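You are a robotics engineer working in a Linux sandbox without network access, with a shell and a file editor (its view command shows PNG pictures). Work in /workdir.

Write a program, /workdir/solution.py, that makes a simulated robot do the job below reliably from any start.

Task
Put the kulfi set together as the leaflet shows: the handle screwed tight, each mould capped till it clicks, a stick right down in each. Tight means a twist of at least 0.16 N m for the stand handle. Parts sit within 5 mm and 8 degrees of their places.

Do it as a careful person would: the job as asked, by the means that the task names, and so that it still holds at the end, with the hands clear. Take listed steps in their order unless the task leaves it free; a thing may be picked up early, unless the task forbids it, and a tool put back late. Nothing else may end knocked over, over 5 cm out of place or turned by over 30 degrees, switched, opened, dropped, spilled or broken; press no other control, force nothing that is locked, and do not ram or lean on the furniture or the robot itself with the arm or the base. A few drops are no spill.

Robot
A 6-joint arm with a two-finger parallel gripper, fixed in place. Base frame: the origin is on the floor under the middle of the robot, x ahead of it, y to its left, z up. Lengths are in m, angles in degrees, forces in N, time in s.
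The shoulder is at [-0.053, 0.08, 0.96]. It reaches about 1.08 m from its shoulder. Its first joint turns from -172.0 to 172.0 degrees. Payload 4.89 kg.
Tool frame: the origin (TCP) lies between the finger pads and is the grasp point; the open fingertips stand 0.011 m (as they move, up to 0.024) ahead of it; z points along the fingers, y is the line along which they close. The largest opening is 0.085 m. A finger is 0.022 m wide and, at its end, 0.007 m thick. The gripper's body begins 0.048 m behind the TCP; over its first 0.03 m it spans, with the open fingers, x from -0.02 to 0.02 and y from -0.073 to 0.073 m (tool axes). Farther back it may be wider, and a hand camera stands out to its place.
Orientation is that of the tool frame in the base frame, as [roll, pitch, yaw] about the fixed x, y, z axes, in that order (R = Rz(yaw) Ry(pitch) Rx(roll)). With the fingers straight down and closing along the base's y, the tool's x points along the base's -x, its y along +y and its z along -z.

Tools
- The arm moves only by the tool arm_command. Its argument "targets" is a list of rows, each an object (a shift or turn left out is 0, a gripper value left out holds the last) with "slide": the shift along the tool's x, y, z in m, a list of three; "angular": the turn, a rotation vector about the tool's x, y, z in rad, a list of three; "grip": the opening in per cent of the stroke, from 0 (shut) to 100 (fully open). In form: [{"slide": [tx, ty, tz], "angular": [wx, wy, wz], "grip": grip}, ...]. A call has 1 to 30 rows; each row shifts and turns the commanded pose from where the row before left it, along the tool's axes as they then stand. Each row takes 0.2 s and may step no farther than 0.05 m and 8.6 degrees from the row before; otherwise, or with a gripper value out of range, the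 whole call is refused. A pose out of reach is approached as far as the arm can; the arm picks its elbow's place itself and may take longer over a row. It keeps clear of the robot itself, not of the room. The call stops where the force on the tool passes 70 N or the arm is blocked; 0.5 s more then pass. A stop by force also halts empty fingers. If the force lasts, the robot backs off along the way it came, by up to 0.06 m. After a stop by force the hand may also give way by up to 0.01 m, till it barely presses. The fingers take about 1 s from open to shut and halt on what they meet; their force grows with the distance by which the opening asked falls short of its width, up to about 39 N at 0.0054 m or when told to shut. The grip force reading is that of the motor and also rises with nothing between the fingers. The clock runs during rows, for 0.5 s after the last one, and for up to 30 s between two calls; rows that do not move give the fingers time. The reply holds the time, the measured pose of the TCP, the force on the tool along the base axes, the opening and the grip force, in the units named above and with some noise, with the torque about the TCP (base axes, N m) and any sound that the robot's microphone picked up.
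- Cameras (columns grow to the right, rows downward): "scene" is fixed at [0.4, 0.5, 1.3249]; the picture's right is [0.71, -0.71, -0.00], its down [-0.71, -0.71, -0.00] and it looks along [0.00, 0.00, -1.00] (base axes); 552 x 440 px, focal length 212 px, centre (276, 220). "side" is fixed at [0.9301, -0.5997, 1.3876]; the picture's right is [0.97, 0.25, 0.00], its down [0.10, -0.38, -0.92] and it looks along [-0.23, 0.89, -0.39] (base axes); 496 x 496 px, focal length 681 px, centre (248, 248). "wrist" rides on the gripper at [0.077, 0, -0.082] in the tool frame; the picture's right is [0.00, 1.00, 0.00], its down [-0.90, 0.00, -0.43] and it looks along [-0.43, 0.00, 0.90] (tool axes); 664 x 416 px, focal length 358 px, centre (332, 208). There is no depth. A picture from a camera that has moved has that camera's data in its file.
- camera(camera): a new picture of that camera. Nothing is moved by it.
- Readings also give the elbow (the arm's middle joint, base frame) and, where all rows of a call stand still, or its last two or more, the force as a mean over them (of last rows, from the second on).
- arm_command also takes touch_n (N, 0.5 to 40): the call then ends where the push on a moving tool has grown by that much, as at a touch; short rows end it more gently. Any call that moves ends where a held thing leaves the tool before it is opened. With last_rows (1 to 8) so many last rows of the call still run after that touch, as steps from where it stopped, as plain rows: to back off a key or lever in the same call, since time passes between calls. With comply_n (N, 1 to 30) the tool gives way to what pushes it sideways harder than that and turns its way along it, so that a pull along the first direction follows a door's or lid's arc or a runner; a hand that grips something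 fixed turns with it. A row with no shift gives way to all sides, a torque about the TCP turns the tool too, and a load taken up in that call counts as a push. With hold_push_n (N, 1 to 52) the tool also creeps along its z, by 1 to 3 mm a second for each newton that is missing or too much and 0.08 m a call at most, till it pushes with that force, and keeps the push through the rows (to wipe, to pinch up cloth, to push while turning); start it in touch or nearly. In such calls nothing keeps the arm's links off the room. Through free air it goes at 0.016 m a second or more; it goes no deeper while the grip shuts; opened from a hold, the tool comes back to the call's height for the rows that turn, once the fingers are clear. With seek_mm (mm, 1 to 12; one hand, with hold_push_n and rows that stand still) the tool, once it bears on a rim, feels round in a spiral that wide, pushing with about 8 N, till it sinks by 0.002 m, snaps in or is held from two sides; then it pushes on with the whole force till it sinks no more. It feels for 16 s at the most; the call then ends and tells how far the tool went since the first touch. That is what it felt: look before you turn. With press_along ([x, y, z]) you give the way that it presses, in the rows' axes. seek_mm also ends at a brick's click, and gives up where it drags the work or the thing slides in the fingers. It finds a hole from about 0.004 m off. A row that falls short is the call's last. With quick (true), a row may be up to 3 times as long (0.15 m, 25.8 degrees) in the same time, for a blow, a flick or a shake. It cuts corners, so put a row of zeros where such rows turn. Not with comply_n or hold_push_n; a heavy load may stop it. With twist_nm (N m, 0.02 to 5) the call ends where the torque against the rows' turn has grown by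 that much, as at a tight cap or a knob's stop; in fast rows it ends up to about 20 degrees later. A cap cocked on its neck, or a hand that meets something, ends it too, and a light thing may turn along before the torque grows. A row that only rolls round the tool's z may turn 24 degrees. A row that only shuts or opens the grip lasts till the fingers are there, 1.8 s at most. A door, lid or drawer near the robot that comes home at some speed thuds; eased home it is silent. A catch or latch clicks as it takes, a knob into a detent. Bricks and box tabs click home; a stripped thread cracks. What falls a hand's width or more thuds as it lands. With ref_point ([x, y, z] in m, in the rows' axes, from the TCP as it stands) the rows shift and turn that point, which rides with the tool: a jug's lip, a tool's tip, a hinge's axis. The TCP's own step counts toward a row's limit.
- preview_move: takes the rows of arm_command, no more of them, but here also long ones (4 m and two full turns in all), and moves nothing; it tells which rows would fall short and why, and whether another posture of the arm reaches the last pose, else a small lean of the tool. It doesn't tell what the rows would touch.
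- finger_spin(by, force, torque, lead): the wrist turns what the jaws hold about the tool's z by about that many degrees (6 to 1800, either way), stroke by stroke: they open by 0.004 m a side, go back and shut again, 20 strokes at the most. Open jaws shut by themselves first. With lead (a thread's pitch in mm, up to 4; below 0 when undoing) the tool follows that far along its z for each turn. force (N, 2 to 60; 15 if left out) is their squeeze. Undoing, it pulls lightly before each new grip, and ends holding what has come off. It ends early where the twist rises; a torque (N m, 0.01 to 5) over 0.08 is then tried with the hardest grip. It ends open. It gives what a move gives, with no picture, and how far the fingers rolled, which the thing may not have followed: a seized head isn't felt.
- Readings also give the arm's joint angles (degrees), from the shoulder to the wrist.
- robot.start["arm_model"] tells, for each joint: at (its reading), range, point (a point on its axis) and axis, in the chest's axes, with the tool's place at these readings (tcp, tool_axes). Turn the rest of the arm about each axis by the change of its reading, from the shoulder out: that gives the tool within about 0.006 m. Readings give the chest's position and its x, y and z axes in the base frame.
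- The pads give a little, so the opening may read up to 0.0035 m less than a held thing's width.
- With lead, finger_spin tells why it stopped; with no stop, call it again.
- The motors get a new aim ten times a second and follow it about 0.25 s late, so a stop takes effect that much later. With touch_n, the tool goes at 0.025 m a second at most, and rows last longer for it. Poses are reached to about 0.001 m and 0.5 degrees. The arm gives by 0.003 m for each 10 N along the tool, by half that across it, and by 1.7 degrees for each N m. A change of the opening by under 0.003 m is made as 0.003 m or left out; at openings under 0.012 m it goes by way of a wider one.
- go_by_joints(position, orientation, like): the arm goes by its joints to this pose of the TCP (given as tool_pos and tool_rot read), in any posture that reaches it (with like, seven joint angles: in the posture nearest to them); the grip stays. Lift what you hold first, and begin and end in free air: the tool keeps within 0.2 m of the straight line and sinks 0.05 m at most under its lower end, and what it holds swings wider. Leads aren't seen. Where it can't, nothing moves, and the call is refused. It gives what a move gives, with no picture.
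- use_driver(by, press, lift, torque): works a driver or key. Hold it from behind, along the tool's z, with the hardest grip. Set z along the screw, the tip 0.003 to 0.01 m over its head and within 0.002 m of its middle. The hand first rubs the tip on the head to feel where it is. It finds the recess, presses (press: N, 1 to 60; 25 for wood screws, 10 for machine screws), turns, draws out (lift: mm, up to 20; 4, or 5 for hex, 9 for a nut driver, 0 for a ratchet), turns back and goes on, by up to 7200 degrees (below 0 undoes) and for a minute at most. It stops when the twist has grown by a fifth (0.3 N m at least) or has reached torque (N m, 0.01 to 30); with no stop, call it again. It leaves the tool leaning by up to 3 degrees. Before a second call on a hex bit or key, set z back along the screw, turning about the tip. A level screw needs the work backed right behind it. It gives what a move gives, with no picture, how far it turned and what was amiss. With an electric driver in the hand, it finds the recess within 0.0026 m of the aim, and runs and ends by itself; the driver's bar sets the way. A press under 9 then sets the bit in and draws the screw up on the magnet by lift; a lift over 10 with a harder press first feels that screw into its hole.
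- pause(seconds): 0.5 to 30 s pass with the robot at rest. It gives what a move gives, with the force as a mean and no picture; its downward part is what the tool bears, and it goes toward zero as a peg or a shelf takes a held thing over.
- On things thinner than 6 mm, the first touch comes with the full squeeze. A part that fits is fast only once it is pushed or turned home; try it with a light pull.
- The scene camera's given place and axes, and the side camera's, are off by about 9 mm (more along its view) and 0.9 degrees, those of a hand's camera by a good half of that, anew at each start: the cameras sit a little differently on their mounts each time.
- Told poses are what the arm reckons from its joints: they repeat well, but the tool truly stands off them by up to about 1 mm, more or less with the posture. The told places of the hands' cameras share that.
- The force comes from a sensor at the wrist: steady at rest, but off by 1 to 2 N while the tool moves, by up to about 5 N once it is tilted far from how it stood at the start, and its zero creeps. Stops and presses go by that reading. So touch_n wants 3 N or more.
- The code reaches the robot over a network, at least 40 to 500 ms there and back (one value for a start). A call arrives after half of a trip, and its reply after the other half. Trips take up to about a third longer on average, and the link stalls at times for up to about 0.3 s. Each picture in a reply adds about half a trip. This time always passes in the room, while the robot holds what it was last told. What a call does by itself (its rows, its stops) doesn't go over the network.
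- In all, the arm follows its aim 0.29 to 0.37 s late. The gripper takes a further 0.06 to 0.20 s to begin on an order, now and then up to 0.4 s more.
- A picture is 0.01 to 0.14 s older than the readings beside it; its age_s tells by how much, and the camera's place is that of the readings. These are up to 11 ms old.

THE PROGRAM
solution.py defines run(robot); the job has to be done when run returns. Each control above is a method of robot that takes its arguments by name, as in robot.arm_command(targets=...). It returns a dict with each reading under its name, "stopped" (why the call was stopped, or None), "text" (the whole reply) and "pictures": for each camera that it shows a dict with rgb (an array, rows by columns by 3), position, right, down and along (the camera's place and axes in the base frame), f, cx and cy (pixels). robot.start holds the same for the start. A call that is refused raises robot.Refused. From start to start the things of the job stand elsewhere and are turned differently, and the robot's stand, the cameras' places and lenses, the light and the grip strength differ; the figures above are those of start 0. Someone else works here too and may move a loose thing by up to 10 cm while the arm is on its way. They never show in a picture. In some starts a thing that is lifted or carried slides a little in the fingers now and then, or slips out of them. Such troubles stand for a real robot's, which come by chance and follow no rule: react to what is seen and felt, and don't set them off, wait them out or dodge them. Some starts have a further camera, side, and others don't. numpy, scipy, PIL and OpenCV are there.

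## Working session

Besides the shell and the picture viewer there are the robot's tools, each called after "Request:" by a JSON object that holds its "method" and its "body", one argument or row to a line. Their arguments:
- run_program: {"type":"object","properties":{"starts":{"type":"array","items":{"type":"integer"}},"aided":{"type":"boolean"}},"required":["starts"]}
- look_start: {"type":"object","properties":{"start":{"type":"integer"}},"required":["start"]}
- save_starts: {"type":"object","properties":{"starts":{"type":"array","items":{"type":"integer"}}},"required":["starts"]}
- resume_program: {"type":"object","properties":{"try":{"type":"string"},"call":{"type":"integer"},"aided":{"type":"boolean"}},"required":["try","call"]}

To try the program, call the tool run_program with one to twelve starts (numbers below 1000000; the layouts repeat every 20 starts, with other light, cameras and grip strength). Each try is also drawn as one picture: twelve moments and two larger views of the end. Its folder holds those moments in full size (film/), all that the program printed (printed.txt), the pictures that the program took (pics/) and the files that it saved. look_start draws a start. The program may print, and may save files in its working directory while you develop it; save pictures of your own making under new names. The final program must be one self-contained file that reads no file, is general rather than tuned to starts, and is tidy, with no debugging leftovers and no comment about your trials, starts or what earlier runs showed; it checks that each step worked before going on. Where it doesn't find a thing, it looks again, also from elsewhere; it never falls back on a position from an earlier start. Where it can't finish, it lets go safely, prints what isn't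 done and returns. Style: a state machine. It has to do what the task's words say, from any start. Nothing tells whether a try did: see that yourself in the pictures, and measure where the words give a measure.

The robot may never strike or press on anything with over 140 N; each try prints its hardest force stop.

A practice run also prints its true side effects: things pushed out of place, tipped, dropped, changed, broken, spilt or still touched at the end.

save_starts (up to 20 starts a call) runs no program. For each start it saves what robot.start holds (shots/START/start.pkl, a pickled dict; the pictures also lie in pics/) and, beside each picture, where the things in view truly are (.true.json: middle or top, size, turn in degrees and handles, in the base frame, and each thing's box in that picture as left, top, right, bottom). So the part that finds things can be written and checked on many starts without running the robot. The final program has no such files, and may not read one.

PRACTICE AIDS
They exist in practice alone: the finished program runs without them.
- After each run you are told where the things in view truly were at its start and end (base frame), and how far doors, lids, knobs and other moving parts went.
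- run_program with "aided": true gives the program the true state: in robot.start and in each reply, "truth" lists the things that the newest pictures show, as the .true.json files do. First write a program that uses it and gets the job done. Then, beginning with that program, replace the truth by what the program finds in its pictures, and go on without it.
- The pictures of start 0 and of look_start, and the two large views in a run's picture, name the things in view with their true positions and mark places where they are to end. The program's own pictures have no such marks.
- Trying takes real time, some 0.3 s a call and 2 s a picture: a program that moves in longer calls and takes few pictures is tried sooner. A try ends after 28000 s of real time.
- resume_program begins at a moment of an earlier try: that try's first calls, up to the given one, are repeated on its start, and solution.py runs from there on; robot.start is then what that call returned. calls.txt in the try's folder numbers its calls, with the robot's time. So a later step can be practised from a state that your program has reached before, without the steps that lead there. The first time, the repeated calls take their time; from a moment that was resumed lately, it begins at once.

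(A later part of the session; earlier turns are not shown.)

```bash
cd /workdir/dev; cat src/j_job.py
```

```text
# ---------------------------------------------------------------- the job

State = enum.Enum("State", "SURVEY DRAW_IN PLATE HANDLE TIGHTEN MOULD CAP CLICK STICK CHECK RECOVER END")
EASY_REACH = 0.86       # how far from the base the stand may be for the hand to work on it upright
TWIST = 0.25            # N m for the handle
LEAD = 1.25             # mm, the pitch of its thread
STAGES = {              # tilts at which a part is set down for a new grip; a leaning cap falls upright
    PLATE: (0,), HANDLE: (0, 88), MOULD: (0, 84), CAP: (0, 58, 180), STICK: (90,)}
PATIENCE = 8            # setbacks in a row after which the job is given up


class Job:
    """The state machine. Each state does one step and names the next state."""

    def __init__(self, robot):
        self.hand = Hand(robot)
        self.world, self.arm, self.kinematics = self.hand.world, self.hand.arm, self.hand.kinematics
        self.surveys = self.setbacks = self.furthest = 0
        self.tried = collections.Counter()      # grips and widths used since the last step that worked
        self.doubtful = None                    # the part that the last setback was about
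        self.checked = False
        self.steps = {
            State.SURVEY: self.survey, State.DRAW_IN: self.draw_in, State.TIGHTEN: self.tighten,
            State.CLICK: self.click, State.CHECK: self.check, State.RECOVER: self.recover,
            **{State[kind.name.upper()]: functools.partial(self.mount, kind) for kind in SEATS}}

    def run(self):
        state = State.SURVEY
        while state is not State.END and self.setbacks < PATIENCE:
            state = self.hand.robot.checkpoint(self, state); LOG("STATE", state.name)  # DEV
            try:
                self.steps[state]()
                state = self.next_state()
            except (Setback, self.hand.robot.Refused) as trouble:
                print(f"{state.name.lower()}: {trouble}")
                LOG("SETBACK", trouble)  # DEV
                self.setbacks += 1
                self.doubtful = getattr(trouble, "doubtful", None)
                state = State.RECOVER
            progress = sum(1 + part.fast for part in self.world.parts if part.slot is not None)
            if progress > self.furthest:
                self.furthest, self.setbacks = progress, 0
                self.tried.clear()
        self.finish()

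    def undone(self):
        """The steps that are still to be done, in the leaflet's order."""
        world = self.world
        for kind in SEATS:
            seated = [part for part in world.of(kind) if part.slot is not None]
            if kind is CAP and not all(part.fast for part in seated):
                yield State.CLICK
            if len(seated) < COUNTS[kind]:
                yield State[kind.name.upper()]
            if kind is HANDLE and not any(part.fast for part in seated):
                yield State.TIGHTEN

    def next_state(self):
        if not self.world.anchor:
            return State.SURVEY
        state = next(self.undone(), State.END if self.checked else State.CHECK)
        kind = next((kind for kind in SEATS if kind.name == state.name.lower()), None)
        if kind and not self.world.loose(kind):
            return State.SURVEY
        if kind and self.kinematics.radius(self.world.anchor.middle) > EASY_REACH + 0.01:
            return State.DRAW_IN
        return state

    def survey(self):
        self.setbacks += 2 * (self.surveys > 0)
        self.surveys += 1
        self.hand.survey(self.surveys - 1)
        self.study_stand()

    def study_stand(self):
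        """The hexagon on the stand's post only shows from close by."""
        stand = self.world.anchor
        if stand and stand.kind is STAND:
            self.hand.confirm(stand, self.hand.views_of(stand.middle + 0.02 * UP, 0.17, (-80, 0, 80)))

    def recover(self):
        """Empties the hand and looks at the place of the trouble; a doubtful loose part is sought anew."""
        world, hand, doubtful = self.world, self.hand, self.doubtful
        place = doubtful.middle if doubtful else self.arm.pose[:3, 3] * [1, 1, 0] + world.height * UP
        if hand.held:
            hand.put_back()
        if doubtful in world.parts and doubtful.slot is None:
            world.parts.remove(doubtful)
        if world.table:
            hand.look_round(place, doubtful)
            if world.anchor and norm(world.anchor.middle - place) < 0.2:
                self.study_stand()

    def draw_in(self):
        """Slides the stand nearer, by the topmost part that is fixed to it."""
        world, hand = self.world, self.hand
        top = world.seated(HANDLE) or world.anchor
        shift = (EASY_REACH - self.kinematics.radius(top.middle)) * self.kinematics.outward(top.middle)
        ways = hand.planner(top).transfers(top.kind, top.pose, [(shifted(top.pose, shift), 0, 0)])
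        way = min(ways, key=lambda way: way.cost, default=None)
        if way is None:
            raise Setback("the stand is out of reach", top)
        hand.grasp(top, way.tool, way.grip.width)
        before = self.arm.pose
        self.arm.move(shifted(self.arm.aim, shift), 0.006)
        self.arm.set_gap(way.grip.width + SLACK)
        world.put(world.anchor, shifted(world.anchor.pose, (self.arm.pose - before)[:3, 3] * [1, 1, 0]))
        hand.withdraw(top)
        hand.confirm(world.anchor, hand.views_of(world.anchor.middle, 0.18, (-80, 0, 80)), 0.01)

    def doubt(self, way):
        """A way's cost, raised if its like has been tried in vain."""
        return way.cost + self.tried[way.grip] + self.tried[way.grip.width]

    def detours(self, planner, part, goals):
        """Ways to first bring a part somewhere else, where it can be gripped better."""
        kind = part.kind
        spots = planner.terrain.free_spots(lambda at: abs(self.kinematics.radius(at) - 0.7) < 0.13)
        stages = [resting(kind, tilt, spot, direction) for spot in spots for tilt in STAGES[kind]
                  for direction in range(0, 360, 45 if tilt % 180 else 360)]
        drawn = [shifted(part.pose, sign * length * unit(part.pose[:3, 2] * [1, 1, 0]))
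                 for length in (0.02, 0.04, 0.06, 0.08) for sign in (1, -1)
                 if kind is HANDLE and rest_of(kind, part.pose).lying]
        if not stages:
            return
        onward = planner.onward_costs(kind, stages + drawn, goals)
        yield from planner.transfers(kind, part.pose, [(*end, None) for end in zip(stages, onward)])
        if drawn:
            yield from planner.drags(part.pose, list(zip(drawn, np.minimum(onward[len(stages):], 30))))

    def choose(self, part):
        """The best way to take a part into the set, or to a free spot for a better grip; or None."""
        world, kind, planner = self.world, part.kind, self.hand.planner(part)
        goals = [(world.goal(kind, slot), slot) for slot in world.open_slots(kind)]
        far_first = 40 * (part.pose[2, 2] > 0.9)
        farthest = max(self.kinematics.radius(goal[:3, 3]) for goal, _ in goals)
        ends = [(goal, min(2, far_first * (farthest - self.kinematics.radius(goal[:3, 3]))), slot)
                for goal, slot in goals]
        ways = list(planner.transfers(kind, part.pose, ends))
        if min(map(self.doubt, ways), default=np.inf) > 7:
            ways += self.detours(planner, part, [goal for goal, _ in goals])
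        for way in sorted(ways, key=self.doubt):
            if all(planner.way_out(place @ way.tool, way.grip.width + SLACK) is not None
                   for place in (part.pose, way.end)):
                return way
        return None

    def mount(self, kind):
        """Takes one part of a kind into the set; those that lie go first, then the nearest."""
        world, hand = self.world, self.hand
        self.checked = False
        parts = sorted(world.loose(kind), key=lambda part: (
            part.pose[2, 2] > 0.9, norm(part.middle - world.anchor.middle)))
        for part in parts:
            if part.pose[2, 2] < 0.995:
                hand.confirm(part, hand.views_of(part.middle, 0.22, (-60, 60)), 0.015)
            way = self.choose(part)
            if way:
                break
        else:
            raise Setback(f"no grip on the {kind.name} was found", parts[0])
        LOG("way", kind.name, part.middle, "cost", way.cost, "slot", way.slot, "width", way.grip.width, "pitch", angle(way.tool[:3, 2], -UP), "tilts", [angle((p @ way.tool)[:3, 2], -UP) for p in (part.pose, way.end)])  # DEV
        self.tried.update([way.grip, way.grip.width])
        if not way.grip.width:
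            hand.drag(part, way)
            hand.seek_anew(part)
            return
        hand.pick(part, way)
        if way.slot is None:
            hand.offer(way.end, CLOTH)
            hand.let_go()
            hand.seek_anew(part)
            return
        self.arm.heard = ""
        hand.offer(way.end, SEATS[kind], world.support(kind, way.slot))
        if kind is CAP:
            part.fast = hand.press(self.clicked)
        hand.let_go()
        part.pose, part.slot = aligned(kind, part.pose, world.goal(kind, way.slot)), way.slot
        if not world.refit(part, [hand.snap()]):
            hand.confirm(part, hand.views_of(part.middle))

    def clicked(self):
        return any(sound in self.arm.heard for sound in ("snap", "click"))

    def from_above(self, part, height, gap, tilts=(0, 10, 20)):
        """The tool's pose, in a part's frame, with the fingertips on its axis at a height."""
        grips = []
        for tilt in tilts:
            rotation = turn([0, 1, 0], np.array(180.0 - tilt))
            grips.append(Grip(pose(rotation, height * UP - fingertip(gap) * rotation[:, 2]), gap, 0))
        costs = self.hand.planner(part).site_costs(part.kind, part.pose, grips, 0.05)
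        if not np.isfinite(costs.min()):
            raise Setback(f"the {part.kind.name} can't be reached from above", part)
        k, spin = np.unravel_index(costs.argmin(), costs.shape)
        return SPINS[spin] @ grips[k].tool

    def tighten(self):
        """Screws the handle down until the twist rises, and sees that it has sunk."""
        world, hand, handle = self.world, self.hand, self.world.seated(HANDLE)
        hand.reach_for(handle, self.from_above(handle, 0.079, HANDLE.width, (0,)), HANDLE.width + SLACK)
        for _ in range(4):
            self.arm.spin(720, force=15, torque=TWIST, lead=LEAD)
            if self.arm.stopped:
                break
        tight = "torque" in (self.arm.stopped or "")
        hand.withdraw(handle)
        views = hand.views_of(handle.middle, 0.2, (-70, 70))
        hand.confirm(world.anchor, views)
        handle.pose = shifted(world.goal(HANDLE, 0), -THREAD / 2 * UP)
        hand.confirm(handle, views)
        sunk = (world.goal(HANDLE, 0) - handle.pose)[2, 3]
        LOG("sunk", sunk, tight)  # DEV
        if not tight or sunk < THREAD / 2:
            raise Setback("the handle did not screw down tight", handle)
        handle.fast = True

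    def push_home(self, part, done):
        """Presses on the top of a part with the shut fingertips."""
        self.hand.reach_for(part, self.from_above(part, part.kind.length + 0.008, 0), 0)
        self.arm.heard = ""
        pressed = self.hand.feel([shifted(self.arm.aim, -0.02 * UP)]) and self.hand.press(done)
        self.hand.withdraw(part)
        return pressed

    def click(self):
        cap = next(part for part in self.world.of(CAP) if part.slot is not None and not part.fast)
        if not self.push_home(cap, self.clicked):
            print("a cap was pressed with full force, but no click was heard")
        cap.fast = True

    def check(self):
        """Looks the finished set over."""
        world = self.world
        views = self.hand.views_of(world.anchor.middle + 0.06 * UP, 0.28)
        for part in [world.anchor] + world.of(CAP) + world.of(STICK):
            self.hand.confirm(part, views)
        self.checked = True

    def finish(self):
        """Lets go, takes the hand clear and tells what is not done."""
        try:
            if self.hand.held:
                self.hand.put_back()
            self.hand.go_home()
        except (Setback, self.hand.robot.Refused) as trouble:
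            print(f"while taking the hand clear: {trouble}")
        undone = [state.name.lower() for state in self.undone()]
        print("Not done: " + ", ".join(undone) if undone else "The kulfi set is put together.")


def run(robot):
    robot = Recorder(robot); globals()["LOG"] = robot.log; np.set_printoptions(suppress=True, precision=3, linewidth=250, legacy="1.25")  # DEV
    Job(robot).run()
```

```bash
cd /workdir/dev; cat src/i_hand.py src/h_world.py
```

```text
# ---------------------------------------------------------------- skills

TOUCH = 5.0         # N that count as a touch
PRESS = 52.0        # N, the hardest push that a push fit is given
PROBES = [MM * radius * heading(direction)      # offsets at which a part is offered to its place
          for radius, step in ((0, 360), (1.4, 60), (2.7, 30)) for direction in np.arange(0.0, 360, step)]


class Hand:
    """Looks, picks up and sets down, and checks each of these."""

    def __init__(self, robot):
        self.robot, self.arm, self.kinematics = robot, Arm(robot), Kinematics(robot.start)
        self.world = World(self.kinematics.base[2] - 0.2)
        self.held = self.origin = None

    def planner(self, *without):
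        return Planner(self.kinematics, self.world.terrain(*without))

    def snap(self):
        view = View(self.robot.camera(camera="wrist")["pictures"]["wrist"], self.arm.pose, self.arm.gap)
        if self.world.mount is not None:
            self.world.develop(view)
        return view

    def check_hold(self):
        if self.held and not self.arm.gripping:
            lost, self.held = self.held, None
            self.world.parts.remove(lost)
            raise Setback(f"the {lost.kind.name} slipped out of the fingers")

    def follow(self, path, step=0.04, **options):
        """Goes along a path on which nothing should be met."""
        arrived = self.arm.follow(path, step, **options)
        self.check_hold()
        if not arrived:
            raise Setback(f"the arm was stopped: {self.arm.stopped}")

    def route(self, tool, gap):
        if self.world.table is None:
            return [self.kinematics.between(self.arm.aim, tool)]
        body = body_of(self.arm.gap, self.held)
        return self.planner().route(self.arm.aim, tool, body, body if gap is None else body_of(gap))

    def go_home(self):
        """Rises clear of everything and takes a pose from which any other can be reached."""
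        here, level = self.arm.aim, self.world.height + 0.33
        if self.world.table and here[2, 3] < level:
            self.arm.follow(straight(here, self.planner().raised(here, level)), 0.02)
        place = (self.kinematics.base + 0.55 * self.kinematics.outward(here[:3, 3])) * [1, 1, 0]
        self.arm.by_joints(self.kinematics.tool_pose(place + level * UP, -UP, np.array(0.0)))
        self.check_hold()

    def go(self, tool, gap=None):
        """Takes the hand to a pose through free air, to arrive with the given opening."""
        legs = self.route(tool, gap)
        if legs is None:
            LOG("home")  # DEV
            self.go_home()
            legs = self.route(tool, gap)
        if legs is None:
            raise Setback("no free path was found")
        for leg in legs:
            if leg is legs[-1] and gap is not None and abs(gap - self.arm.gap) > 0.002:
                self.arm.set_gap(gap)
            if not np.allclose(leg[0], leg[-1], atol=1e-4):
                self.follow(leg, 0.04 if len(legs) == 1 or leg is not legs[-1] else 0.03)
        self.arm.settle()

    def feel(self, tools, force=TOUCH):
        """Goes through some poses until the hand touches something; tells whether it did."""
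        arrived = self.arm.follow(np.stack([self.arm.aim, *tools]), 0.005, touch_n=force)
        self.check_hold()
        return not arrived

    def way_out(self, part, tool, gap):
        shift = self.planner(part).way_out(tool, gap)
        return -BACK_OFF * tool[:3, 2] if shift is None else shift

    def withdraw(self, part):
        """Takes the open fingers away from a part."""
        self.arm.move(shifted(self.arm.aim, self.way_out(part, self.arm.aim, self.arm.gap)), 0.02)
        self.arm.settle()

    def views_of(self, target, distance=0.25, rolls=(-70, 0, 70)):
        """Pictures of a place from several sides."""
        views = []
        for roll in sorted(rolls, reverse=bool(self.kinematics.roll(self.arm.aim) > 0)):
            tool = self.planner().vantage(target, distance, roll, body_of(self.arm.gap))
            if tool is not None:
                self.go(tool)
                views.append(self.snap())
        return views

    def look_round(self, target, doubtful=None):
        """Brings what is known about the surroundings of a place up to date."""
        self.world.update(self.views_of(target, 0.3), Chart.around(target[None], 0.22), doubtful)

    def seek_anew(self, part):
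        """Looks for a part that may have rolled or tipped since the fingers left it."""
        self.world.parts.remove(part)
        self.look_round(part.middle)

    def confirm(self, part, views, leeway=0.006):
        """Refits a part, and makes sure that it has not gone or moved far."""
        expected = part.middle
        if self.world.refit(part, views) is False or norm(part.middle - expected) > leeway:
            raise Setback(f"the {part.kind.name} is not where it was", part)

    def survey(self, rounds):
        """Pictures of the whole table in rows of several postures, wider and other each round."""
        world, kinematics = self.world, self.kinematics

        def row(bearings, radius, height, tilt, roll):
            views = []
            here = bearing(self.arm.aim[:3, 3] - kinematics.base)
            for direction in sorted(bearings, reverse=bool(here > np.mean(bearings))):
                out = heading(direction)
                place = (kinematics.base + radius * out) * [1, 1, 0] + (world.height + height) * UP
                z = out * np.sin(np.radians(tilt)) - UP * np.cos(np.radians(tilt))
                self.go(kinematics.tool_pose(place, z, np.array(roll + 25.0 * (rounds % 2))), 0)
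                views.append(self.snap())
            return views

        views = row(workplace(self.robot.start, kinematics, world.height) + np.arange(-54, 55, 18),
                    0.58, 0.36, 0, -12)
        busy = np.array([cv2.Laplacian(view.grey[60:250, 200:460], cv2.CV_32F).std() for view in views])
        bearings = np.array([bearing(view.tool[:3, 3] - kinematics.base) for view in views])
        LOG("busy", bearings, busy)  # DEV
        bearings = bearings[busy > (0.5 - 0.1 * rounds) * busy.max()]
        low, high = bearings.min(), bearings.max()
        views += row(np.linspace(low + 5, high - 5, 5), 0.7, 0.34, 5, 85 if rounds % 2 else -85)
        views += row(np.linspace(low, high, 6), 0.76, 0.33, 25, 135 if rounds % 2 == 0 else -160)
        if world.mount is None:
            world.mount, world.height = calibrate(views, world.height)
            world.white = white_of(views)
            LOG("calibrated", world.height, world.mount[:3, 3] / MM)  # DEV
            for view in views:
                world.develop(view)
        chart = Chart.around(np.array([view.on_level(view.centre, world.height) for view in views]), 0.28)
        world.update(views, chart)
        world.table = Table(views, chart, world.height, kinematics.base)
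        world.explain_table()
        for place in world.hunches:
            if world.missing() and world.terrain().bears(place[None]):
                self.look_round(place)
        world.explain_table()

    def reach_for(self, part, tool, gap):
        """Brings the fingers round a part, the tool's pose being given in the part's frame."""
        out = self.way_out(part, part.pose @ tool, gap)
        self.go(shifted(part.pose @ tool, out), gap)
        self.confirm(part, [self.snap()])
        grasp = part.pose @ tool
        self.feel([shifted(grasp, 0.8 * out), grasp], 4)
        LOG("reached", part.kind.name, (self.arm.pose - grasp)[:3, 3] / MM)  # DEV
        try:
            if (self.arm.pose - grasp)[2, 3] > (0.003 if part.pose[2, 2] > 0.5 else 0.006):
                raise Setback(f"the fingers met something on the way to the {part.kind.name}", part)
            self.confirm(part, [self.snap()], 0.004)
        except Setback:
            self.withdraw(part)
            raise

    def grasp(self, part, tool, width):
        self.reach_for(part, tool, width + SLACK)
        if part.kind is STICK and rest_of(STICK, part.pose).lying:      # the tips must be right down
            self.feel([shifted(self.arm.aim, -0.005 * UP)], 3)
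        self.arm.set_gap(0)
        if not (self.arm.gripping and -0.005 < self.arm.gap - width < 0.003):
            self.arm.set_gap(max(width, self.arm.gap) + SLACK)
            self.withdraw(part)
            raise Setback(f"the fingers did not close on the {part.kind.name} as they should", part)

    def pick(self, part, way):
        self.grasp(part, way.tool, way.grip.width)
        self.held, self.origin = part, part.pose
        part.in_hand = inverse(self.arm.pose) @ part.pose
        part.in_hand = centred(part.in_hand, fingertip(self.arm.gap))
        lifts = shifted(self.arm.aim, np.arange(0.02, 0.14, 0.005)[:, None] * UP)
        clear = self.world.terrain().room(lifts, body_of(self.arm.gap, part)) >= 4
        self.follow(np.stack([self.arm.aim, lifts[np.argmax(clear)]]), 0.015)

    def drag(self, handle, way):
        """Draws the lying handle along by one of its shoulders."""
        self.reach_for(handle, way.tool, 0)
        shift, before = (way.end - handle.pose)[:3, 3], self.arm.pose
        play = 0.014 * unit(shift)
        self.feel([shifted(self.arm.aim, shift + play)], 2.5 * TOUCH)
        handle.pose = shifted(handle.pose, (self.arm.pose - before)[:3, 3] * [1, 1, 0] - play)
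        self.arm.move(shifted(self.arm.aim, -play / 2), 0.005)
        self.withdraw(handle)

    def let_go(self):
        part, self.held = self.held, None
        self.arm.set_gap(self.arm.gap + SLACK + MM)
        part.pose, part.in_hand = self.arm.pose @ part.in_hand, None
        self.withdraw(part)

    def offer(self, end, seat, support=None):
        """Brings the held part down to an end pose, which moves along with its support.

        Before each try the camera shows how both lie; later tries are made a little aside.
        """
        part = self.held
        for offset in PROBES if support else PROBES[:3]:
            tool = end @ inverse(part.in_hand)
            self.go(self.planner().raised(tool, tool[2, 3] + seat.depth + seat.hover))
            view = self.snap()
            self.world.refit_held(part, view)
            if support:
                before = support.pose
                self.confirm(support, [view])
                end = support.pose @ inverse(before) @ end
            LOG("offer", offset / MM)  # DEV
            if self.lower(shifted(end, offset), seat):
                return
        raise Setback(f"the {part.kind.name} did not go down into its place")

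    def lower(self, goal, seat):
        """Lowers the held part by touch and tells whether it got down; if not, lifts it again."""
        part = self.held
        tool = self.planner().set_down_pose(part, goal, self.arm.gap)
        if tool is None:
            raise Setback(f"the {part.kind.name} can't be set down as it is held")
        above = shifted(tool, (seat.depth + 0.006) * UP)
        self.go(above)
        for force in (TOUCH, 2.5 * TOUCH):
            touched = self.feel([shifted(tool, -0.008 * UP)], force)
            LOG("lowered", part.kind.name, force, touched, (self.arm.pose - tool)[:3, 3] / MM)  # DEV
            if touched and self.arm.pose[2, 3] - tool[2, 3] < seat.slack:
                return True
        self.follow(np.stack([self.arm.aim, above]), 0.01)
        if not touched:
            raise Setback(f"nothing bore the {part.kind.name} where it should rest")
        return False

    def press(self, done):
        """Pushes down harder and harder until it is done; tells whether it got done."""
        start, idle = self.arm.aim, self.arm.force[2]
        for depth in np.arange(0.006, 0.055, 0.005):
            if done() or self.arm.force[2] - idle > PRESS - 6:
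                break
            self.arm.move(shifted(start, -depth * UP), 0.005)
        self.arm.move(shifted(start, -0.001 * UP), 0.01)
        return done()

    def put_back(self):
        """Returns the held part to where it was taken from, or sets it down as near as can be."""
        self.arm.move(shifted(self.arm.aim, 0.01 * UP), 0.01)
        try:
            self.offer(self.origin, ORIGIN)
        except Setback:
            if self.held:
                self.arm.move(shifted(self.arm.aim, -0.3 * UP), 0.005, touch_n=TOUCH)
        if self.held:
            self.let_go()


def centred(in_hand, tip):
    """A part's pose in the tool's frame, once the pads have brought its axis between them."""
    axis = in_hand[:3, 2]
    rotation = frame(axis * [1, 0, 1], in_hand[:3, 0])
    height = dot((tip - 0.008) * UP - in_hand[:3, 3], axis)
    return pose(rotation, (carry(in_hand, height * UP) - height * rotation[:, 2]) * [1, 0, 1])


def workplace(start, kinematics, height):
    """The bearing at which the scene camera shows the green caps, or else the tool's own."""
    view = View(start["pictures"]["scene"], None, None)
    green = tint((view.rgb / white_of([view])).astype(np.float32), "green") > 0.5
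    pixels = np.argwhere(cv2.morphologyEx(np.uint8(green), cv2.MORPH_OPEN, np.ones((2, 2))))[:, ::-1]
    places = view.on_level(pixels, height)
    places = places[(abs(kinematics.radius(places) - 0.75) < 0.35) & (places[:, 0] > -0.2)]
    return np.median(bearing((places if len(places) > 30 else np.array(start["tool_pos"])) - kinematics.base))


# ---------------------------------------------------------------- what is where

@dataclass
class Seat:
    """How a part goes down into its place; lengths in m."""
    depth: float            # from where it first can touch down to its seat
    hover: float            # the gap over that first touch at which the camera shows it well
    slack: float            # how far short of its seat it may stop and still be in
    support: Kind = None    # the part that it goes on or into
    height: float = 0.0     # of its foot over the support's foot
    count: int = 1


SEATS = {
    PLATE: Seat(0.031, 0.045, 0.005, STAND, 0.042),
    HANDLE: Seat(0.008, 0.020, 0.004, PLATE, 0.023),
    MOULD: Seat(0.039, 0.020, 0.010, PLATE, -0.035, 6),
    CAP: Seat(0.008, 0.060, 0.0045, MOULD, 0.067, 6),
    STICK: Seat(0.0855, 0.040, 0.005, CAP, -0.0635, 6),
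}
CLOTH = Seat(0.004, 0.026, 0.006)       # a free spot on the table
ORIGIN = Seat(0.035, 0.020, 0.012)      # where a part was taken from, be it a rack or a hole
COUNTS = {STAND: 1, **{kind: seat.count for kind, seat in SEATS.items()}}
THREAD = 0.005      # how far the handle sinks as it is screwed on
SHIFTS_IN_HAND = [(0.6, 0.3, 0.8, 0.2, 0.4, 0.3), (1.5, 0.4, 2.5, 0.5, 2, 1.5), (3, 0.4, 5, 1, 8, 4)]


@dataclass(eq=False)
class Part:
    kind: Kind
    pose: np.ndarray
    slot: int = None            # which of its kind's places in the set it has taken
    fast: bool = False          # screwed tight, or clicked
    in_hand: np.ndarray = None  # its pose in the tool's frame, while it is held

    @property
    def middle(self):
        return carry(self.pose, self.kind.middle)

    def shown(self, view):
        """The share of it that lies within a picture and clear of the fingers."""
        return view.sees(carry(self.pose, self.kind.skin(0.012))).mean()

    def overlaps(self, other):
        if self.kind is other.kind and norm(self.middle - other.middle) < max(0.015, 0.6 * self.kind.width):
            return True
        return any(b.kind.contains(carry(inverse(b.pose) @ a.pose, a.kind.skin(0.004)), 0.0025).any()
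                   for a, b in ((self, other), (other, self)))


class World:
    """The parts and the table as the wrist camera has shown them."""

    def __init__(self, height):
        self.height = height
        self.mount = self.white = self.table = None
        self.parts = []
        self.hunches = []       # places where a missing part may be, for a closer look
        self.block = np.zeros((0, 3))

    def of(self, kind):
        return [part for part in self.parts if part.kind is kind]

    def loose(self, kind):
        return [part for part in self.of(kind) if part.slot is None]

    def seated(self, kind, slot=0):
        return next((part for part in self.of(kind) if part.slot == slot), None)

    def missing(self):
        return [kind for kind, count in COUNTS.items() if len(self.of(kind)) < count]

    @property
    def anchor(self):
        """The part by which the whole set is followed."""
        return self.seated(PLATE) or self.seated(STAND)

    def support(self, kind, slot):
        under = SEATS[kind].support
        return self.seated(under, slot if COUNTS[under] > 1 else 0)

    def goal(self, kind, slot):
        support = self.support(kind, slot).pose
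        aside = MM * HOLES[slot] * (kind is MOULD)
        return pose(frame(UP, support[:3, 0]), carry(support, aside) + SEATS[kind].height * UP)

    def open_slots(self, kind):
        return [slot for slot in range(COUNTS[kind])
                if kind in SEATS and self.support(kind, slot) and not self.seated(kind, slot)]

    def terrain(self, *without):
        standing = [part for part in self.parts if part.in_hand is None and part not in without]
        return Terrain(self.table, standing, self.block)

    def develop(self, view):
        view.mount(self.mount)
        view.develop(self.white)

    def fit(self, part, views, spread, axes=None, pivot=None):
        """The part's pose by these pictures and its score, which is None if they hardly show it."""
        views = sorted((view for view in views if part.shown(view) > 0.15),
                       key=lambda view: norm(view.eye - part.middle) / part.shown(view))[:6]
        blockers = [other for other in self.parts if other is not part
                    and norm((other.middle - part.middle)[:2]) < 0.12 + other.kind.width / 2]
        if axes is None:
            axes = turn(UP, bearing(part.pose[:3, 2]))
        fit = EdgeFit(part.kind, views, spread, axes, blockers, pivot)
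        place, score = fit.run(part.pose)
        return place, (score if fit.count >= 25 else None)

    def put(self, part, place):
        """Notes a part's new pose; the rest of the set goes along with its anchor."""
        if part is self.anchor:
            motion = place @ inverse(part.pose)
            for other in self.parts:
                if other.slot is not None and other is not part:
                    other.pose = motion @ other.pose
        part.pose = place

    def refit(self, part, views):
        """Whether the part is about where it was thought to be; None if the pictures can't tell."""
        rest = rest_of(part.kind, part.pose)
        spread, axes = np.array(rest.spread, float), None
        if part.slot is not None:
            spread = np.minimum(spread, (2, 2, 1.5, 0.2, 0.2, 20))
        if len(views) == 1:     # one picture can't tell how far off a thing is
            sight = part.middle - views[0].eye
            if part.slot is not None and angle(sight, -UP) > 55:
                spread, axes = np.minimum(spread, (0.2, 2, 2, 1, 1, 2)), turn(UP, bearing(sight))
            else:
                spread = np.minimum(spread, (2, 2, 0.3, 1, 1, 2))
        place, score = self.fit(part, views, spread, axes)
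        LOG("refit", part.kind.name, part.slot, len(views), score, (place - part.pose)[:3, 3] / MM, np.degrees(turn_between(part.pose, place)))  # DEV
        if score is None or 0.6 * rest.least < score < rest.least:
            return None
        if score >= rest.least:
            self.put(part, place)
        return bool(score >= rest.least)

    def refit_held(self, part, view):
        """Finds how the part sits in the fingers; a wider shift needs a clearly better fit."""
        part.pose = view.tool @ part.in_hand
        pads = carry(inverse(part.in_hand), (fingertip(view.gap) - 0.008) * UP)
        fits = [self.fit(part, [view], spread, view.tool[:3, :3], pads) for spread in SHIFTS_IN_HAND]
        scores = np.array([score or 0 for _, score in fits])
        if scores.max() < 0.25:
            LOG("held", part.kind.name, scores)  # DEV
            raise Setback(f"the {part.kind.name} is not seen where the fingers should hold it")
        part.pose = fits[np.argmax(scores - 0.045 * np.arange(len(fits)))][0]
        LOG("held", part.kind.name, scores, (inverse(view.tool) @ part.pose - part.in_hand)[:3, 3] / MM, np.degrees(turn_between(view.tool @ part.in_hand, part.pose)))  # DEV
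        part.in_hand = inverse(view.tool) @ part.pose

    def search(self, kind, views, chart):
        """Adds the missing parts of a kind that the pictures show, be it in the set or on the table."""
        for slot in self.open_slots(kind):
            part = Part(kind, self.goal(kind, slot), slot)
            if len(self.of(kind)) < COUNTS[kind] and self.refit(part, views):
                self.parts.append(part)
        wanted = COUNTS[kind] - len(self.of(kind))
        finder = Finder(views, chart, [self.height, self.height + MAT])
        found, unsure = [], []
        for rest in (rest for rest in RESTS if rest.kind is kind and wanted):
            guesses = finder.candidates(rest, COUNTS[kind] + 5)
            for (place, direction), surface in itertools.product(guesses, finder.surfaces):
                part = Part(kind, resting(kind, rest.tilt, place + surface * UP, direction))
                if not any(part.overlaps(other) for other in self.parts):
                    part.pose, score = self.fit(part, views, rest.spread)
                    margin = (score or 0) - rest.least
                    sure = margin >= 0 and sum(part.shown(view) > 0.6 for view in views) >= 2
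                    (found if sure else unsure).append((margin, part))
        chosen = self.apart(found)
        LOG("search", kind.name, wanted, [(round(margin, 2), round(angle(p.pose[:3, 2], UP)), p.middle) for margin, p in chosen])  # DEV
        for _, part in chosen[:wanted]:
            part.slot = 0 if kind is STAND else None
            self.parts.append(part)
        if len(chosen) < wanted:
            self.hunches += [part.middle for _, part in self.apart(unsure)[:wanted - len(chosen) + 2]]

    def apart(self, fits):
        """The fits, best first, that take the room neither of a better one nor of a known part."""
        kept = []
        for margin, part in sorted(fits, key=lambda fit: -fit[0]):
            if not any(part.overlaps(other) for other in self.parts + [other for _, other in kept]):
                kept.append((margin, part))
        return kept

    def follow_set(self, views, chart):
        """Finds the set again after it was moved; tells whether it did."""
        anchor = self.anchor
        rest = rest_of(anchor.kind, anchor.pose)
        before = anchor.pose
        for place, _ in Finder(views, chart, [before[2, 3]]).candidates(rest, 3):
            self.put(anchor, pose(before[:3, :3], place + before[2, 3] * UP))
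            if self.refit(anchor, views):
                return True
            self.put(anchor, before)
        return False

    def update(self, views, chart, doubtful=None):
        """Refits what is known, forgets what is gone, and looks for what is missing."""
        if self.anchor and self.refit(self.anchor, views) is False and not self.follow_set(views, chart):
            self.parts = [part for part in self.parts if part.slot is None]
        for part in list(self.parts):
            in_view = part.slot is None and sum(part.shown(view) for view in views) > 1.7
            if (in_view or part is doubtful) and self.refit(part, views) is False:
                self.parts.remove(part)
        self.hunches = []
        for kind in self.missing():
            self.search(kind, views, chart)
        sticks = [part.middle for part in self.loose(STICK) if part.pose[2, 2] > 0.9]
        if len(sticks) == COUNTS[STICK]:
            self.block = stick_block(np.array(sticks), self.height)

    def explain_table(self):
        for part in self.parts:
            self.table.explain(part.kind, part.pose)


def stick_block(sticks, table):
    """Points over the top of the block that the sticks stand in."""
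    centre, size, direction = cv2.minAreaRect(np.float32(sticks[:, :2] / MM))
    x, y = np.meshgrid(*(np.arange(-side / 2 - 14, side / 2 + 14, 0.7) for side in size))
    top = np.column_stack([x.ravel(), y.ravel(), np.full(x.size, 38)])
    return MM * (top @ turn(UP, np.array(direction)).T + [*centre, 0]) + table * UP
```

```bash
cd /workdir/dev; cat src/g_plan.py src/f_terrain.py
```

```text
# ---------------------------------------------------------------- planning

SPIN_ANGLES = np.arange(0, 360, 6.0)
SPINS = pose(turn(UP, SPIN_ANGLES), np.zeros(3))
SLACK = 0.009       # how much wider than a part the fingers open
BACK_OFF = 0.045    # the straight run to and from a grasp


@dataclass(eq=False)
class Grip:
    """The tool's pose in a part's frame, with the fingers closing across the part's axis."""
    tool: np.ndarray
    width: float
    cost: float


@dataclass
class Way:
    """How to take a part somewhere: the tool's pose in its frame, and its pose at the end."""
    cost: float
    grip: Grip
    tool: np.ndarray
    end: np.ndarray
    slot: int


def holds_on(kind, pitch):
    """Places to hold a part: height on its axis, the fingertips' reach beyond, width (mm), cost."""
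    sin, cos = abs(np.sin(np.radians(pitch))), abs(np.cos(np.radians(pitch)))
    steep, crosswise = abs(pitch) <= 35, 45 <= abs(pitch) <= 135

    def across(height, depth):
        """With the pads' corner so deep beyond the axis, and their contact centred at the height."""
        contact = min(depth / (sin * cos + 1e-9), 22 / sin)
        return height + np.sign(abs(pitch) - 90) * (11 / sin - contact / 2), (depth - 11 * cos) / sin

    if kind is STAND and steep:
        yield 14 + 11 * sin, 0, 28, 0
    if kind is PLATE and steep:
        yield 5.5 + 11 * sin, 0, 32, 4 * sin ** 2
    if kind is CAP and abs(pitch) <= 25:
        yield 12.2 + 11 * sin, 0, 16, 15 * sin ** 2
    if kind is CAP and abs(pitch) >= 40:
        yield 5.5, 5, 49, 3
    if kind is MOULD and steep:
        yield 75, 15, 42, 0
    if kind is MOULD and crosswise:
        yield from ((*across(71, 16), 42, 0.5), (*across(72, 10), 42, 2))
    if kind is HANDLE and steep:
        yield 87, 9, 27.6, 0
    if kind is HANDLE and crosswise:
        for depth, cost in ((10, 0), (7, 1.2), (4.5, 4)):
            yield from ((*across(87, depth + 1), 27.6, cost), (*across(38, depth), 9.6, cost),
                        (*across(52, depth), 9.6, cost), (*across(7, min(depth, 9)), 21.6, cost + 1))
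    if kind is STICK and steep:
        yield 113, 9, 7, 0
    if kind is STICK and 65 <= abs(pitch) <= 115:
        yield *across(106, 2.4), 7, 0


@functools.lru_cache(None)
def grips_of(kind):
    grips = []
    for pitch in range(-180, 180, 5):
        rotation = turn([0, 1, 0], np.array(180.0 - pitch))
        for height, beyond, width, cost in holds_on(kind, pitch):
            tool = pose(rotation, MM * height * UP - (fingertip(MM * width) - MM * beyond) * rotation[:, 2])
            if not kind.contains(carry(tool, hand_points(round(width + 1)))).any():
                grips.append(Grip(tool, MM * width, cost))
    return grips


@functools.lru_cache(None)
def hooks():
    """Poses of the shut fingertips just over the handle's shaft, between its two shoulders."""
    found = []
    for pitch, roll in itertools.product(range(50, 131, 10), (0, 75, 90, 105, 180, 255, 270, 285)):
        rotation = turn([0, 1, 0], np.array(180.0 - pitch)) @ turn(UP, np.array(float(roll)))
        points = hand_points(0) @ rotation.T
        lowest = points[points[:, 0] > points[:, 0].max() - 0.002]
        tool = pose(rotation, [-0.0055 - lowest[:, 0].max(), 0, 0.045] - lowest.mean(0) * [0, 1, 1])
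        if not HANDLE.contains(carry(tool, hand_points(0)), 0).any():
            found.append(Grip(tool, 0.0, 0.5 * (roll % 90 > 0)))
    return found


def along_fingers(tool, distance):
    return shifted(tool, distance * tool[..., :3, 2])


def aligned(kind, place, goal):
    """The goal, spun about its axis so that a part gets there with the least turning."""
    spin = bearing(goal[:3, :3].T @ place[:3, 0])
    return goal @ pose(turn(UP, np.array(spin - wrap(spin, kind.period or 1e-6))), np.zeros(3))


class Planner:
    """Chooses grips and paths that the arm can reach and that keep clear of everything."""

    def __init__(self, kinematics, terrain):
        self.kinematics, self.terrain = kinematics, terrain

    def reach(self, tools):
        """Spare reach in m; below zero also where the wrist would touch something."""
        spare, links = self.kinematics.solve(tools)
        return np.where(self.terrain.passes(links), spare, -1)

    def site_costs(self, kind, place, grips, most_lift=0.135):
        """The cost of each grip at each spin about the axis, for a part at a place."""
        tools = place @ SPINS @ np.stack([grip.tool for grip in grips])[:, None]
        lift = min(kind.length + 0.035, most_lift) if place[2, 2] > 0.8 else 0.025
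        spare = np.minimum(self.reach(tools), self.reach(shifted(tools, lift * UP)))
        tilt, slope, roll = angle(tools[..., :3, 2], -UP), abs(tools[..., 2, 1]), abs(self.kinematics.roll(tools))
        costs = ((tilt / 50) ** 2 + 5 * slope ** 2 + 0.3 * (roll / 180) ** 2 + ramp(roll, 160, 173)
                 + 1.5 * ramp(spare, 0.03, 0))
        costs[(spare < 0.003) | (tilt > 85) | (slope > 0.6)] = np.inf
        for k, grip in enumerate(grips):
            open_gap, usable = grip.width + SLACK, np.isfinite(costs[k])
            sunk = along_fingers(tools[k, usable], fingertip(grip.width) - fingertip(open_gap))
            room = self.terrain.room(sunk, body_of(open_gap))
            costs[k, usable] += np.where(room > 0, 6 / np.maximum(room, 1), np.inf)
        return costs

    def transfers(self, kind, start, ends):
        """The ways from a pose to any of the ends, each of which is a pose, a cost and a slot."""
        grips = grips_of(kind)
        first = self.site_costs(kind, start, grips)
        usable = np.flatnonzero(np.isfinite(first.min(1)))
        if not len(usable):
            return
        classes = len(SPINS) * kind.period // 360 if kind.period else 1
        for end, extra, slot in ends:
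            costs = self.site_costs(kind, end, [grips[k] for k in usable])
            for (k, cost), same in itertools.product(zip(usable, costs), range(classes)):
                a, b, spins = first[k, same::classes], cost[same::classes], SPINS[same::classes]
                total = grips[k].cost + a.min() + b.min() + extra
                if np.isfinite(total):
                    tool = spins[a.argmin()] @ grips[k].tool
                    yield Way(total, grips[k], tool, end @ spins[b.argmin()] @ inverse(spins[a.argmin()]), slot)

    def drags(self, start, ends):
        """The ways to draw a lying handle lengthwise to any of the ends, each a pose and a cost."""
        first = self.site_costs(HANDLE, start, hooks())
        first[:, (start @ SPINS)[:, 2, 0] > -0.85] = np.inf      # the hook has to come from above
        core = HANDLE.skin(0.003) * [0.6, 0.6, 1]
        for end, extra in ends:
            slide = self.terrain.room(straight(start, end), (core, np.ones(len(core))))
            if slide.min() < 1 or not self.terrain.bears(carry(end, core)):
                continue
            costs = first + self.site_costs(HANDLE, end, hooks()) + [[hook.cost] for hook in hooks()] + extra
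            for k, spin in zip(*np.unravel_index(np.argsort(costs, None)[:12], costs.shape)):
                tool = SPINS[spin] @ hooks()[k].tool
                if np.isfinite(costs[k, spin]) and self.free(straight(start @ tool, end @ tool), body_of(0), 1):
                    yield Way(costs[k, spin], hooks()[k], tool, end, None)
                    break

    def way_out(self, tool, gap):
        """The shift that takes the open hand clear of a grasp, along its fingers or up; or None."""
        for shift in (-BACK_OFF * tool[:3, 2], BACK_OFF * UP):
            if self.free(straight(shifted(tool, shift), tool), body_of(gap), 1):
                return shift
        return None

    def set_down_pose(self, part, goal, width):
        """The tool's pose that brings a held part to a goal with little turning, or None."""
        goal = aligned(part.kind, part.pose, goal)
        costs = self.site_costs(part.kind, goal, [Grip(inverse(part.in_hand), width, 0)])[0]
        costs += np.where(SPIN_ANGLES % (part.kind.period or 1), np.inf, abs(wrap(SPIN_ANGLES)) / 3)
        return goal @ SPINS[costs.argmin()] @ inverse(part.in_hand) if np.isfinite(costs.min()) else None

    def onward_costs(self, kind, stages, goals):
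        """For a part at each stage, the cost of getting it to a goal, by other stages if need be."""
        grips = grips_of(kind)
        sites = np.stack([self.site_costs(kind, place, grips).min(1) for place in [*stages, *goals]])
        hops = (sites[:len(stages), None] + sites + [grip.cost for grip in grips]).min(2) + 4
        costs = np.r_[np.full(len(stages), np.inf), np.zeros(len(goals))]
        for _ in range(2):
            costs[:len(stages)] = (hops + costs).min(1)
        return costs[:len(stages)]

    def raised(self, tool, level):
        """The pose lifted to a level, and drawn in as far as the arm's reach demands."""
        inward = -np.arange(0, 0.2, 0.005)[:, None] * self.kinematics.outward(tool[:3, 3])
        tools = shifted(tool, inward + (level - tool[2, 3]) * UP)
        return tools[np.argmax(self.reach(tools) > 0.004)]

    def free(self, path, body, room):
        return self.reach(path).min() > -0.001 and self.terrain.room(path, body).min() >= room

    def route(self, start, end, body, end_body):
        """A path up, round and down, no higher than need be; None if there is none.

        The fingers take their new opening before the last leg.
        """
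        start_room = min(self.terrain.room(start[None], body)[0], 4)
        end_room = np.clip(self.terrain.room(end[None], end_body)[0], 1, 4)
        if body is end_body and norm((end - start)[:3, 3]) < 0.1 and norm(turn_between(start, end)) < 0.3:
            if self.free(straight(start, end), body, min(start_room, end_room)):
                return [straight(start, end)]
        for level in max(start[2, 3], end[2, 3]) + np.arange(0, 0.28, 0.015):
            up, down = straight(start, self.raised(start, level)), straight(self.raised(end, level), end)
            if self.free(up, body, start_room) and self.free(down, end_body, end_room):
                for bulge in (0, 0.05, -0.04):
                    over = self.kinematics.between(up[-1], down[0], bulge)
                    if self.free(over, body, 15):
                        return [up, over, down]
        return None

    def vantage(self, target, distance, roll, body):
        """A pose from which the wrist camera shows the target, clear of the fingers."""
        for farther, tilt in itertools.product(np.arange(0, 0.25, 0.02), (0, 10, 20, 30, 40)):
            z = self.kinematics.outward(target) * np.sin(np.radians(tilt)) - UP * np.cos(np.radians(tilt))
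            tool = self.kinematics.tool_pose(target, z, np.array(float(roll)))
            tool = shifted(tool, -tool[:3, :3] @ (CAMERA + (distance + farther) * SIGHT))
            if self.reach(tool) > 0.015 and self.terrain.room(shifted(tool, -0.01 * UP)[None], body)[0] >= 15:
                return tool
        return None


# ---------------------------------------------------------------- what is in the way

def disc(radius):
    return cv2.getStructuringElement(cv2.MORPH_ELLIPSE, (2 * radius + 1,) * 2)


def patches(mask, opening, least):
    """The mask's patches that are neither thin nor small."""
    labels, count = ndimage.label(cv2.morphologyEx(np.uint8(mask), cv2.MORPH_OPEN, disc(opening)))
    sizes = np.bincount(labels.ravel())
    return [np.uint8(labels == k) for k in range(1, count + 1) if sizes[k] > least]


def hull(cells, like):
    return cv2.fillConvexPoly(np.zeros_like(like), cv2.convexHull(np.int32(cells)), 1)


def distance_inside(mask):
    return cv2.distanceTransform(np.uint8(mask), cv2.DIST_L2, 5)


class Table:
    """Maps of the bare cloth, of the mats, and of the strange things that stand around."""

    RACK = 0.020    # height of the wooden pegs and battens on the mats

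    def __init__(self, views, chart, height, base):
        self.chart, self.height = chart, height
        layers, dull, wood, seen = [], 0, 0, 0.1
        for view in views:
            colour = cv2.GaussianBlur(chart.lay(view, view.colour, height), (0, 0), 0.7)
            clear = cv2.erode(chart.lay(view, view.clear, height), disc(5))
            detail = colour - cv2.GaussianBlur(colour, (0, 0), 2.5)
            energy = cv2.blur(dot(detail, detail), (5, 5))
            layers.append((view.eye, clear > 0.5, np.float16(detail / np.sqrt(energy + 0.001)[..., None])))
            dull = dull + (clear * (energy < 0.001) * (colour.max(2) < 1) * (tint(colour, "green") < 0.3)
                           * (np.ptp(colour, axis=2) > 0.1 * colour.max(2)))
            wood = wood + clear * chart.lay(view, tint(view.colour, "wood"), height + self.RACK)
            seen = seen + clear
        alike, pairs = chart.blank(), chart.blank() + 0.1
        for (eye, clear, detail), (eye2, clear2, detail2) in itertools.combinations(layers, 2):
            if 0.1 < norm(eye - eye2) < 0.5:    # flat cloth shows the same pattern from every side
                alike += (clear & clear2) * cv2.blur(dot(np.float32(detail), detail2), (11, 11))
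                pairs += clear & clear2
        self.bare = sum(patches(alike > 0.4 * pairs, 7, 2500), chart.blank(dtype=np.uint8))
        if not self.bare.any():
            raise Setback("the table was not found")
        cloth = cv2.findNonZero(self.bare)[:, 0]
        covered = hull(cloth, self.bare) > self.bare
        self.mats = np.zeros_like(self.bare)
        dull = sum(patches((dull > np.maximum(0.15 * seen, 1.5)) & covered, 2, 30), self.mats)
        for group in patches(cv2.dilate(dull, disc(14)), 0, 0):
            if (group & dull).sum() > 1500:
                self.mats |= cv2.dilate(hull(cv2.findNonZero(group & dull), group), disc(2))
        self.racks = self.mats & (wood > 0.7 * seen)
        self.top = hull(cv2.findNonZero(self.bare | self.mats), self.bare)
        behind = hull(np.r_[cloth, 2 * cloth - chart.cells(base)], self.bare)
        self.strange = (cv2.erode(behind, disc(10)) > (self.bare | self.mats)) & (pairs > 2)

    def explain(self, kind, place):
        """A known part accounts for the hidden cloth round it."""
        mark = np.ones_like(self.bare)
        mark[self.chart.index(carry(place, kind.skin(0.004)))] = 0
        self.strange &= distance_inside(mark) * self.chart.cell > (0.02 if kind is STAND else 0.055)

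    def ground(self):
        """Heights in mm; a strange thing is taken to be the taller the wider it is."""
        strange = cv2.dilate(sum(patches(self.strange, 7, 0), np.zeros_like(self.bare)), disc(3))
        heights = strange * (45 + 2 * distance_inside(strange) * self.chart.cell / MM)
        return np.uint8(np.clip(heights, np.maximum(self.mats * MAT, self.racks * self.RACK) / MM, 255))


class Terrain:
    """A height map of all that stands on the table, to tell how much room a pose leaves."""

    MARGINS = np.array([1, 2, 4, 8, 15])        # mm
    LINK = ((30, 60), (45, 52), (60, 40))       # mm beside and below the middle of the arm's links

    def __init__(self, table, parts, block):
        self.chart, self.height = table.chart.finer(), table.height
        heights, self.bare, self.top = (cv2.resize(layer, self.chart.size, interpolation=cv2.INTER_NEAREST)
                                        for layer in (table.ground(), table.bare, table.top))
        for points in [carry(part.pose, part.kind.skin(0.0008)) for part in parts] + [block]:
            np.maximum.at(heights, self.chart.index(points),
                          np.uint8(np.clip((points[:, 2] - self.height) / MM + 0.5, 0, 255)))
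        coarse = np.float32(cv2.dilate(heights, disc(4))[::5, ::5])
        self.link_floor = self.height + MM * np.max(
            [cv2.dilate(coarse, disc(radius // 5)) + rise for radius, rise in self.LINK], 0)
        self.maps = []
        for step in np.diff(self.MARGINS, prepend=0):
            heights = cv2.dilate(heights, disc(int(step)))
            self.maps.append(heights)

    def free_spots(self, allowed):
        """Up to three places on bare cloth, of those allowed, with the most room round them."""
        room = distance_inside(self.bare & (self.maps[0] == 0)) * self.chart.cell
        rows, columns = np.mgrid[:room.shape[0]:5, :room.shape[1]:5].reshape(2, -1)
        places = np.column_stack([self.chart.low + self.chart.cell * np.c_[columns, rows],
                                  np.full(len(rows), self.height)])
        room = room[rows, columns] * allowed(places)
        for _ in range(3):
            if room.max() > 0.045:
                spot = places[room.argmax()]
                room[norm(places - spot) < 0.12] = 0
                yield spot

    def bears(self, points):
        """Whether all the points are over the table, and not near its edge."""
        return distance_inside(self.top)[self.chart.index(points)].min() * self.chart.cell > 0.02

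    def passes(self, links):
        """Whether the arm's links, given by points along their middles, stay clear."""
        rows, columns = self.chart.index(links)
        return np.all(links[..., 2] > self.link_floor[rows // 5, columns // 5], -1)

    def room(self, tools, body):
        """For each tool pose, the widest margin in mm that the body's points keep; 0 in a collision."""
        points, least_height = body
        room = np.zeros(len(tools))
        for first in range(0, len(tools), 400):
            places = carry(tools[first:first + 400].astype(np.float32), points)
            rows, columns = self.chart.index(places)
            heights = (places[..., 2] - self.height) / MM
            tool, point = np.nonzero(heights - self.maps[-1][rows, columns] < self.MARGINS[-1])
            rows, columns, heights = rows[tool, point], columns[tool, point], heights[tool, point]
            for margin, widened in zip(self.MARGINS, self.maps):
                close = heights - widened[rows, columns] < np.minimum(margin, least_height[point])
                clear = np.bincount(tool[close], minlength=len(places)) == 0
                room[first:first + 400][clear] = margin
        return room


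@functools.lru_cache(None)
def hand_points(millimetres):
    """Points over the gripper's surface at an opening."""
    points = []
    for number, (outline, x0, x1) in enumerate(hand_slabs(MM * millimetres)):
        spacing = 6 if number < 7 else 10
        corners = np.array(outline, float)
        rim = np.concatenate([np.linspace(a, b, int(norm(b - a) / spacing) + 1, endpoint=False)
                              for a, b in zip(corners, np.roll(corners, -1, 0))])
        face = np.r_[rim, (rim[::2] + 2 * corners.mean(0)) / 3, (2 * rim[::2] + corners.mean(0)) / 3]
        for x in np.linspace(x0, x1, int((x1 - x0) / spacing) + 2):
            points.append(np.insert(face if x in (x0, x1) else rim, 0, x, axis=1))
    return MM * np.concatenate(points)


def body_of(gap, held=None):
    """The points that must keep clear, in tool axes, and the most height in mm that each needs."""
    points = hand_points(round(gap / MM))
    least_height = np.where(points[:, 2] > fingertip(gap) - 0.012, 1.0, np.inf)
    if held is not None:
        skin = carry(held.in_hand, held.kind.skin(0.006))
        points, least_height = np.r_[points, skin], np.r_[least_height, np.full(len(skin), np.inf)]
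    return points.astype(np.float32), least_height
```

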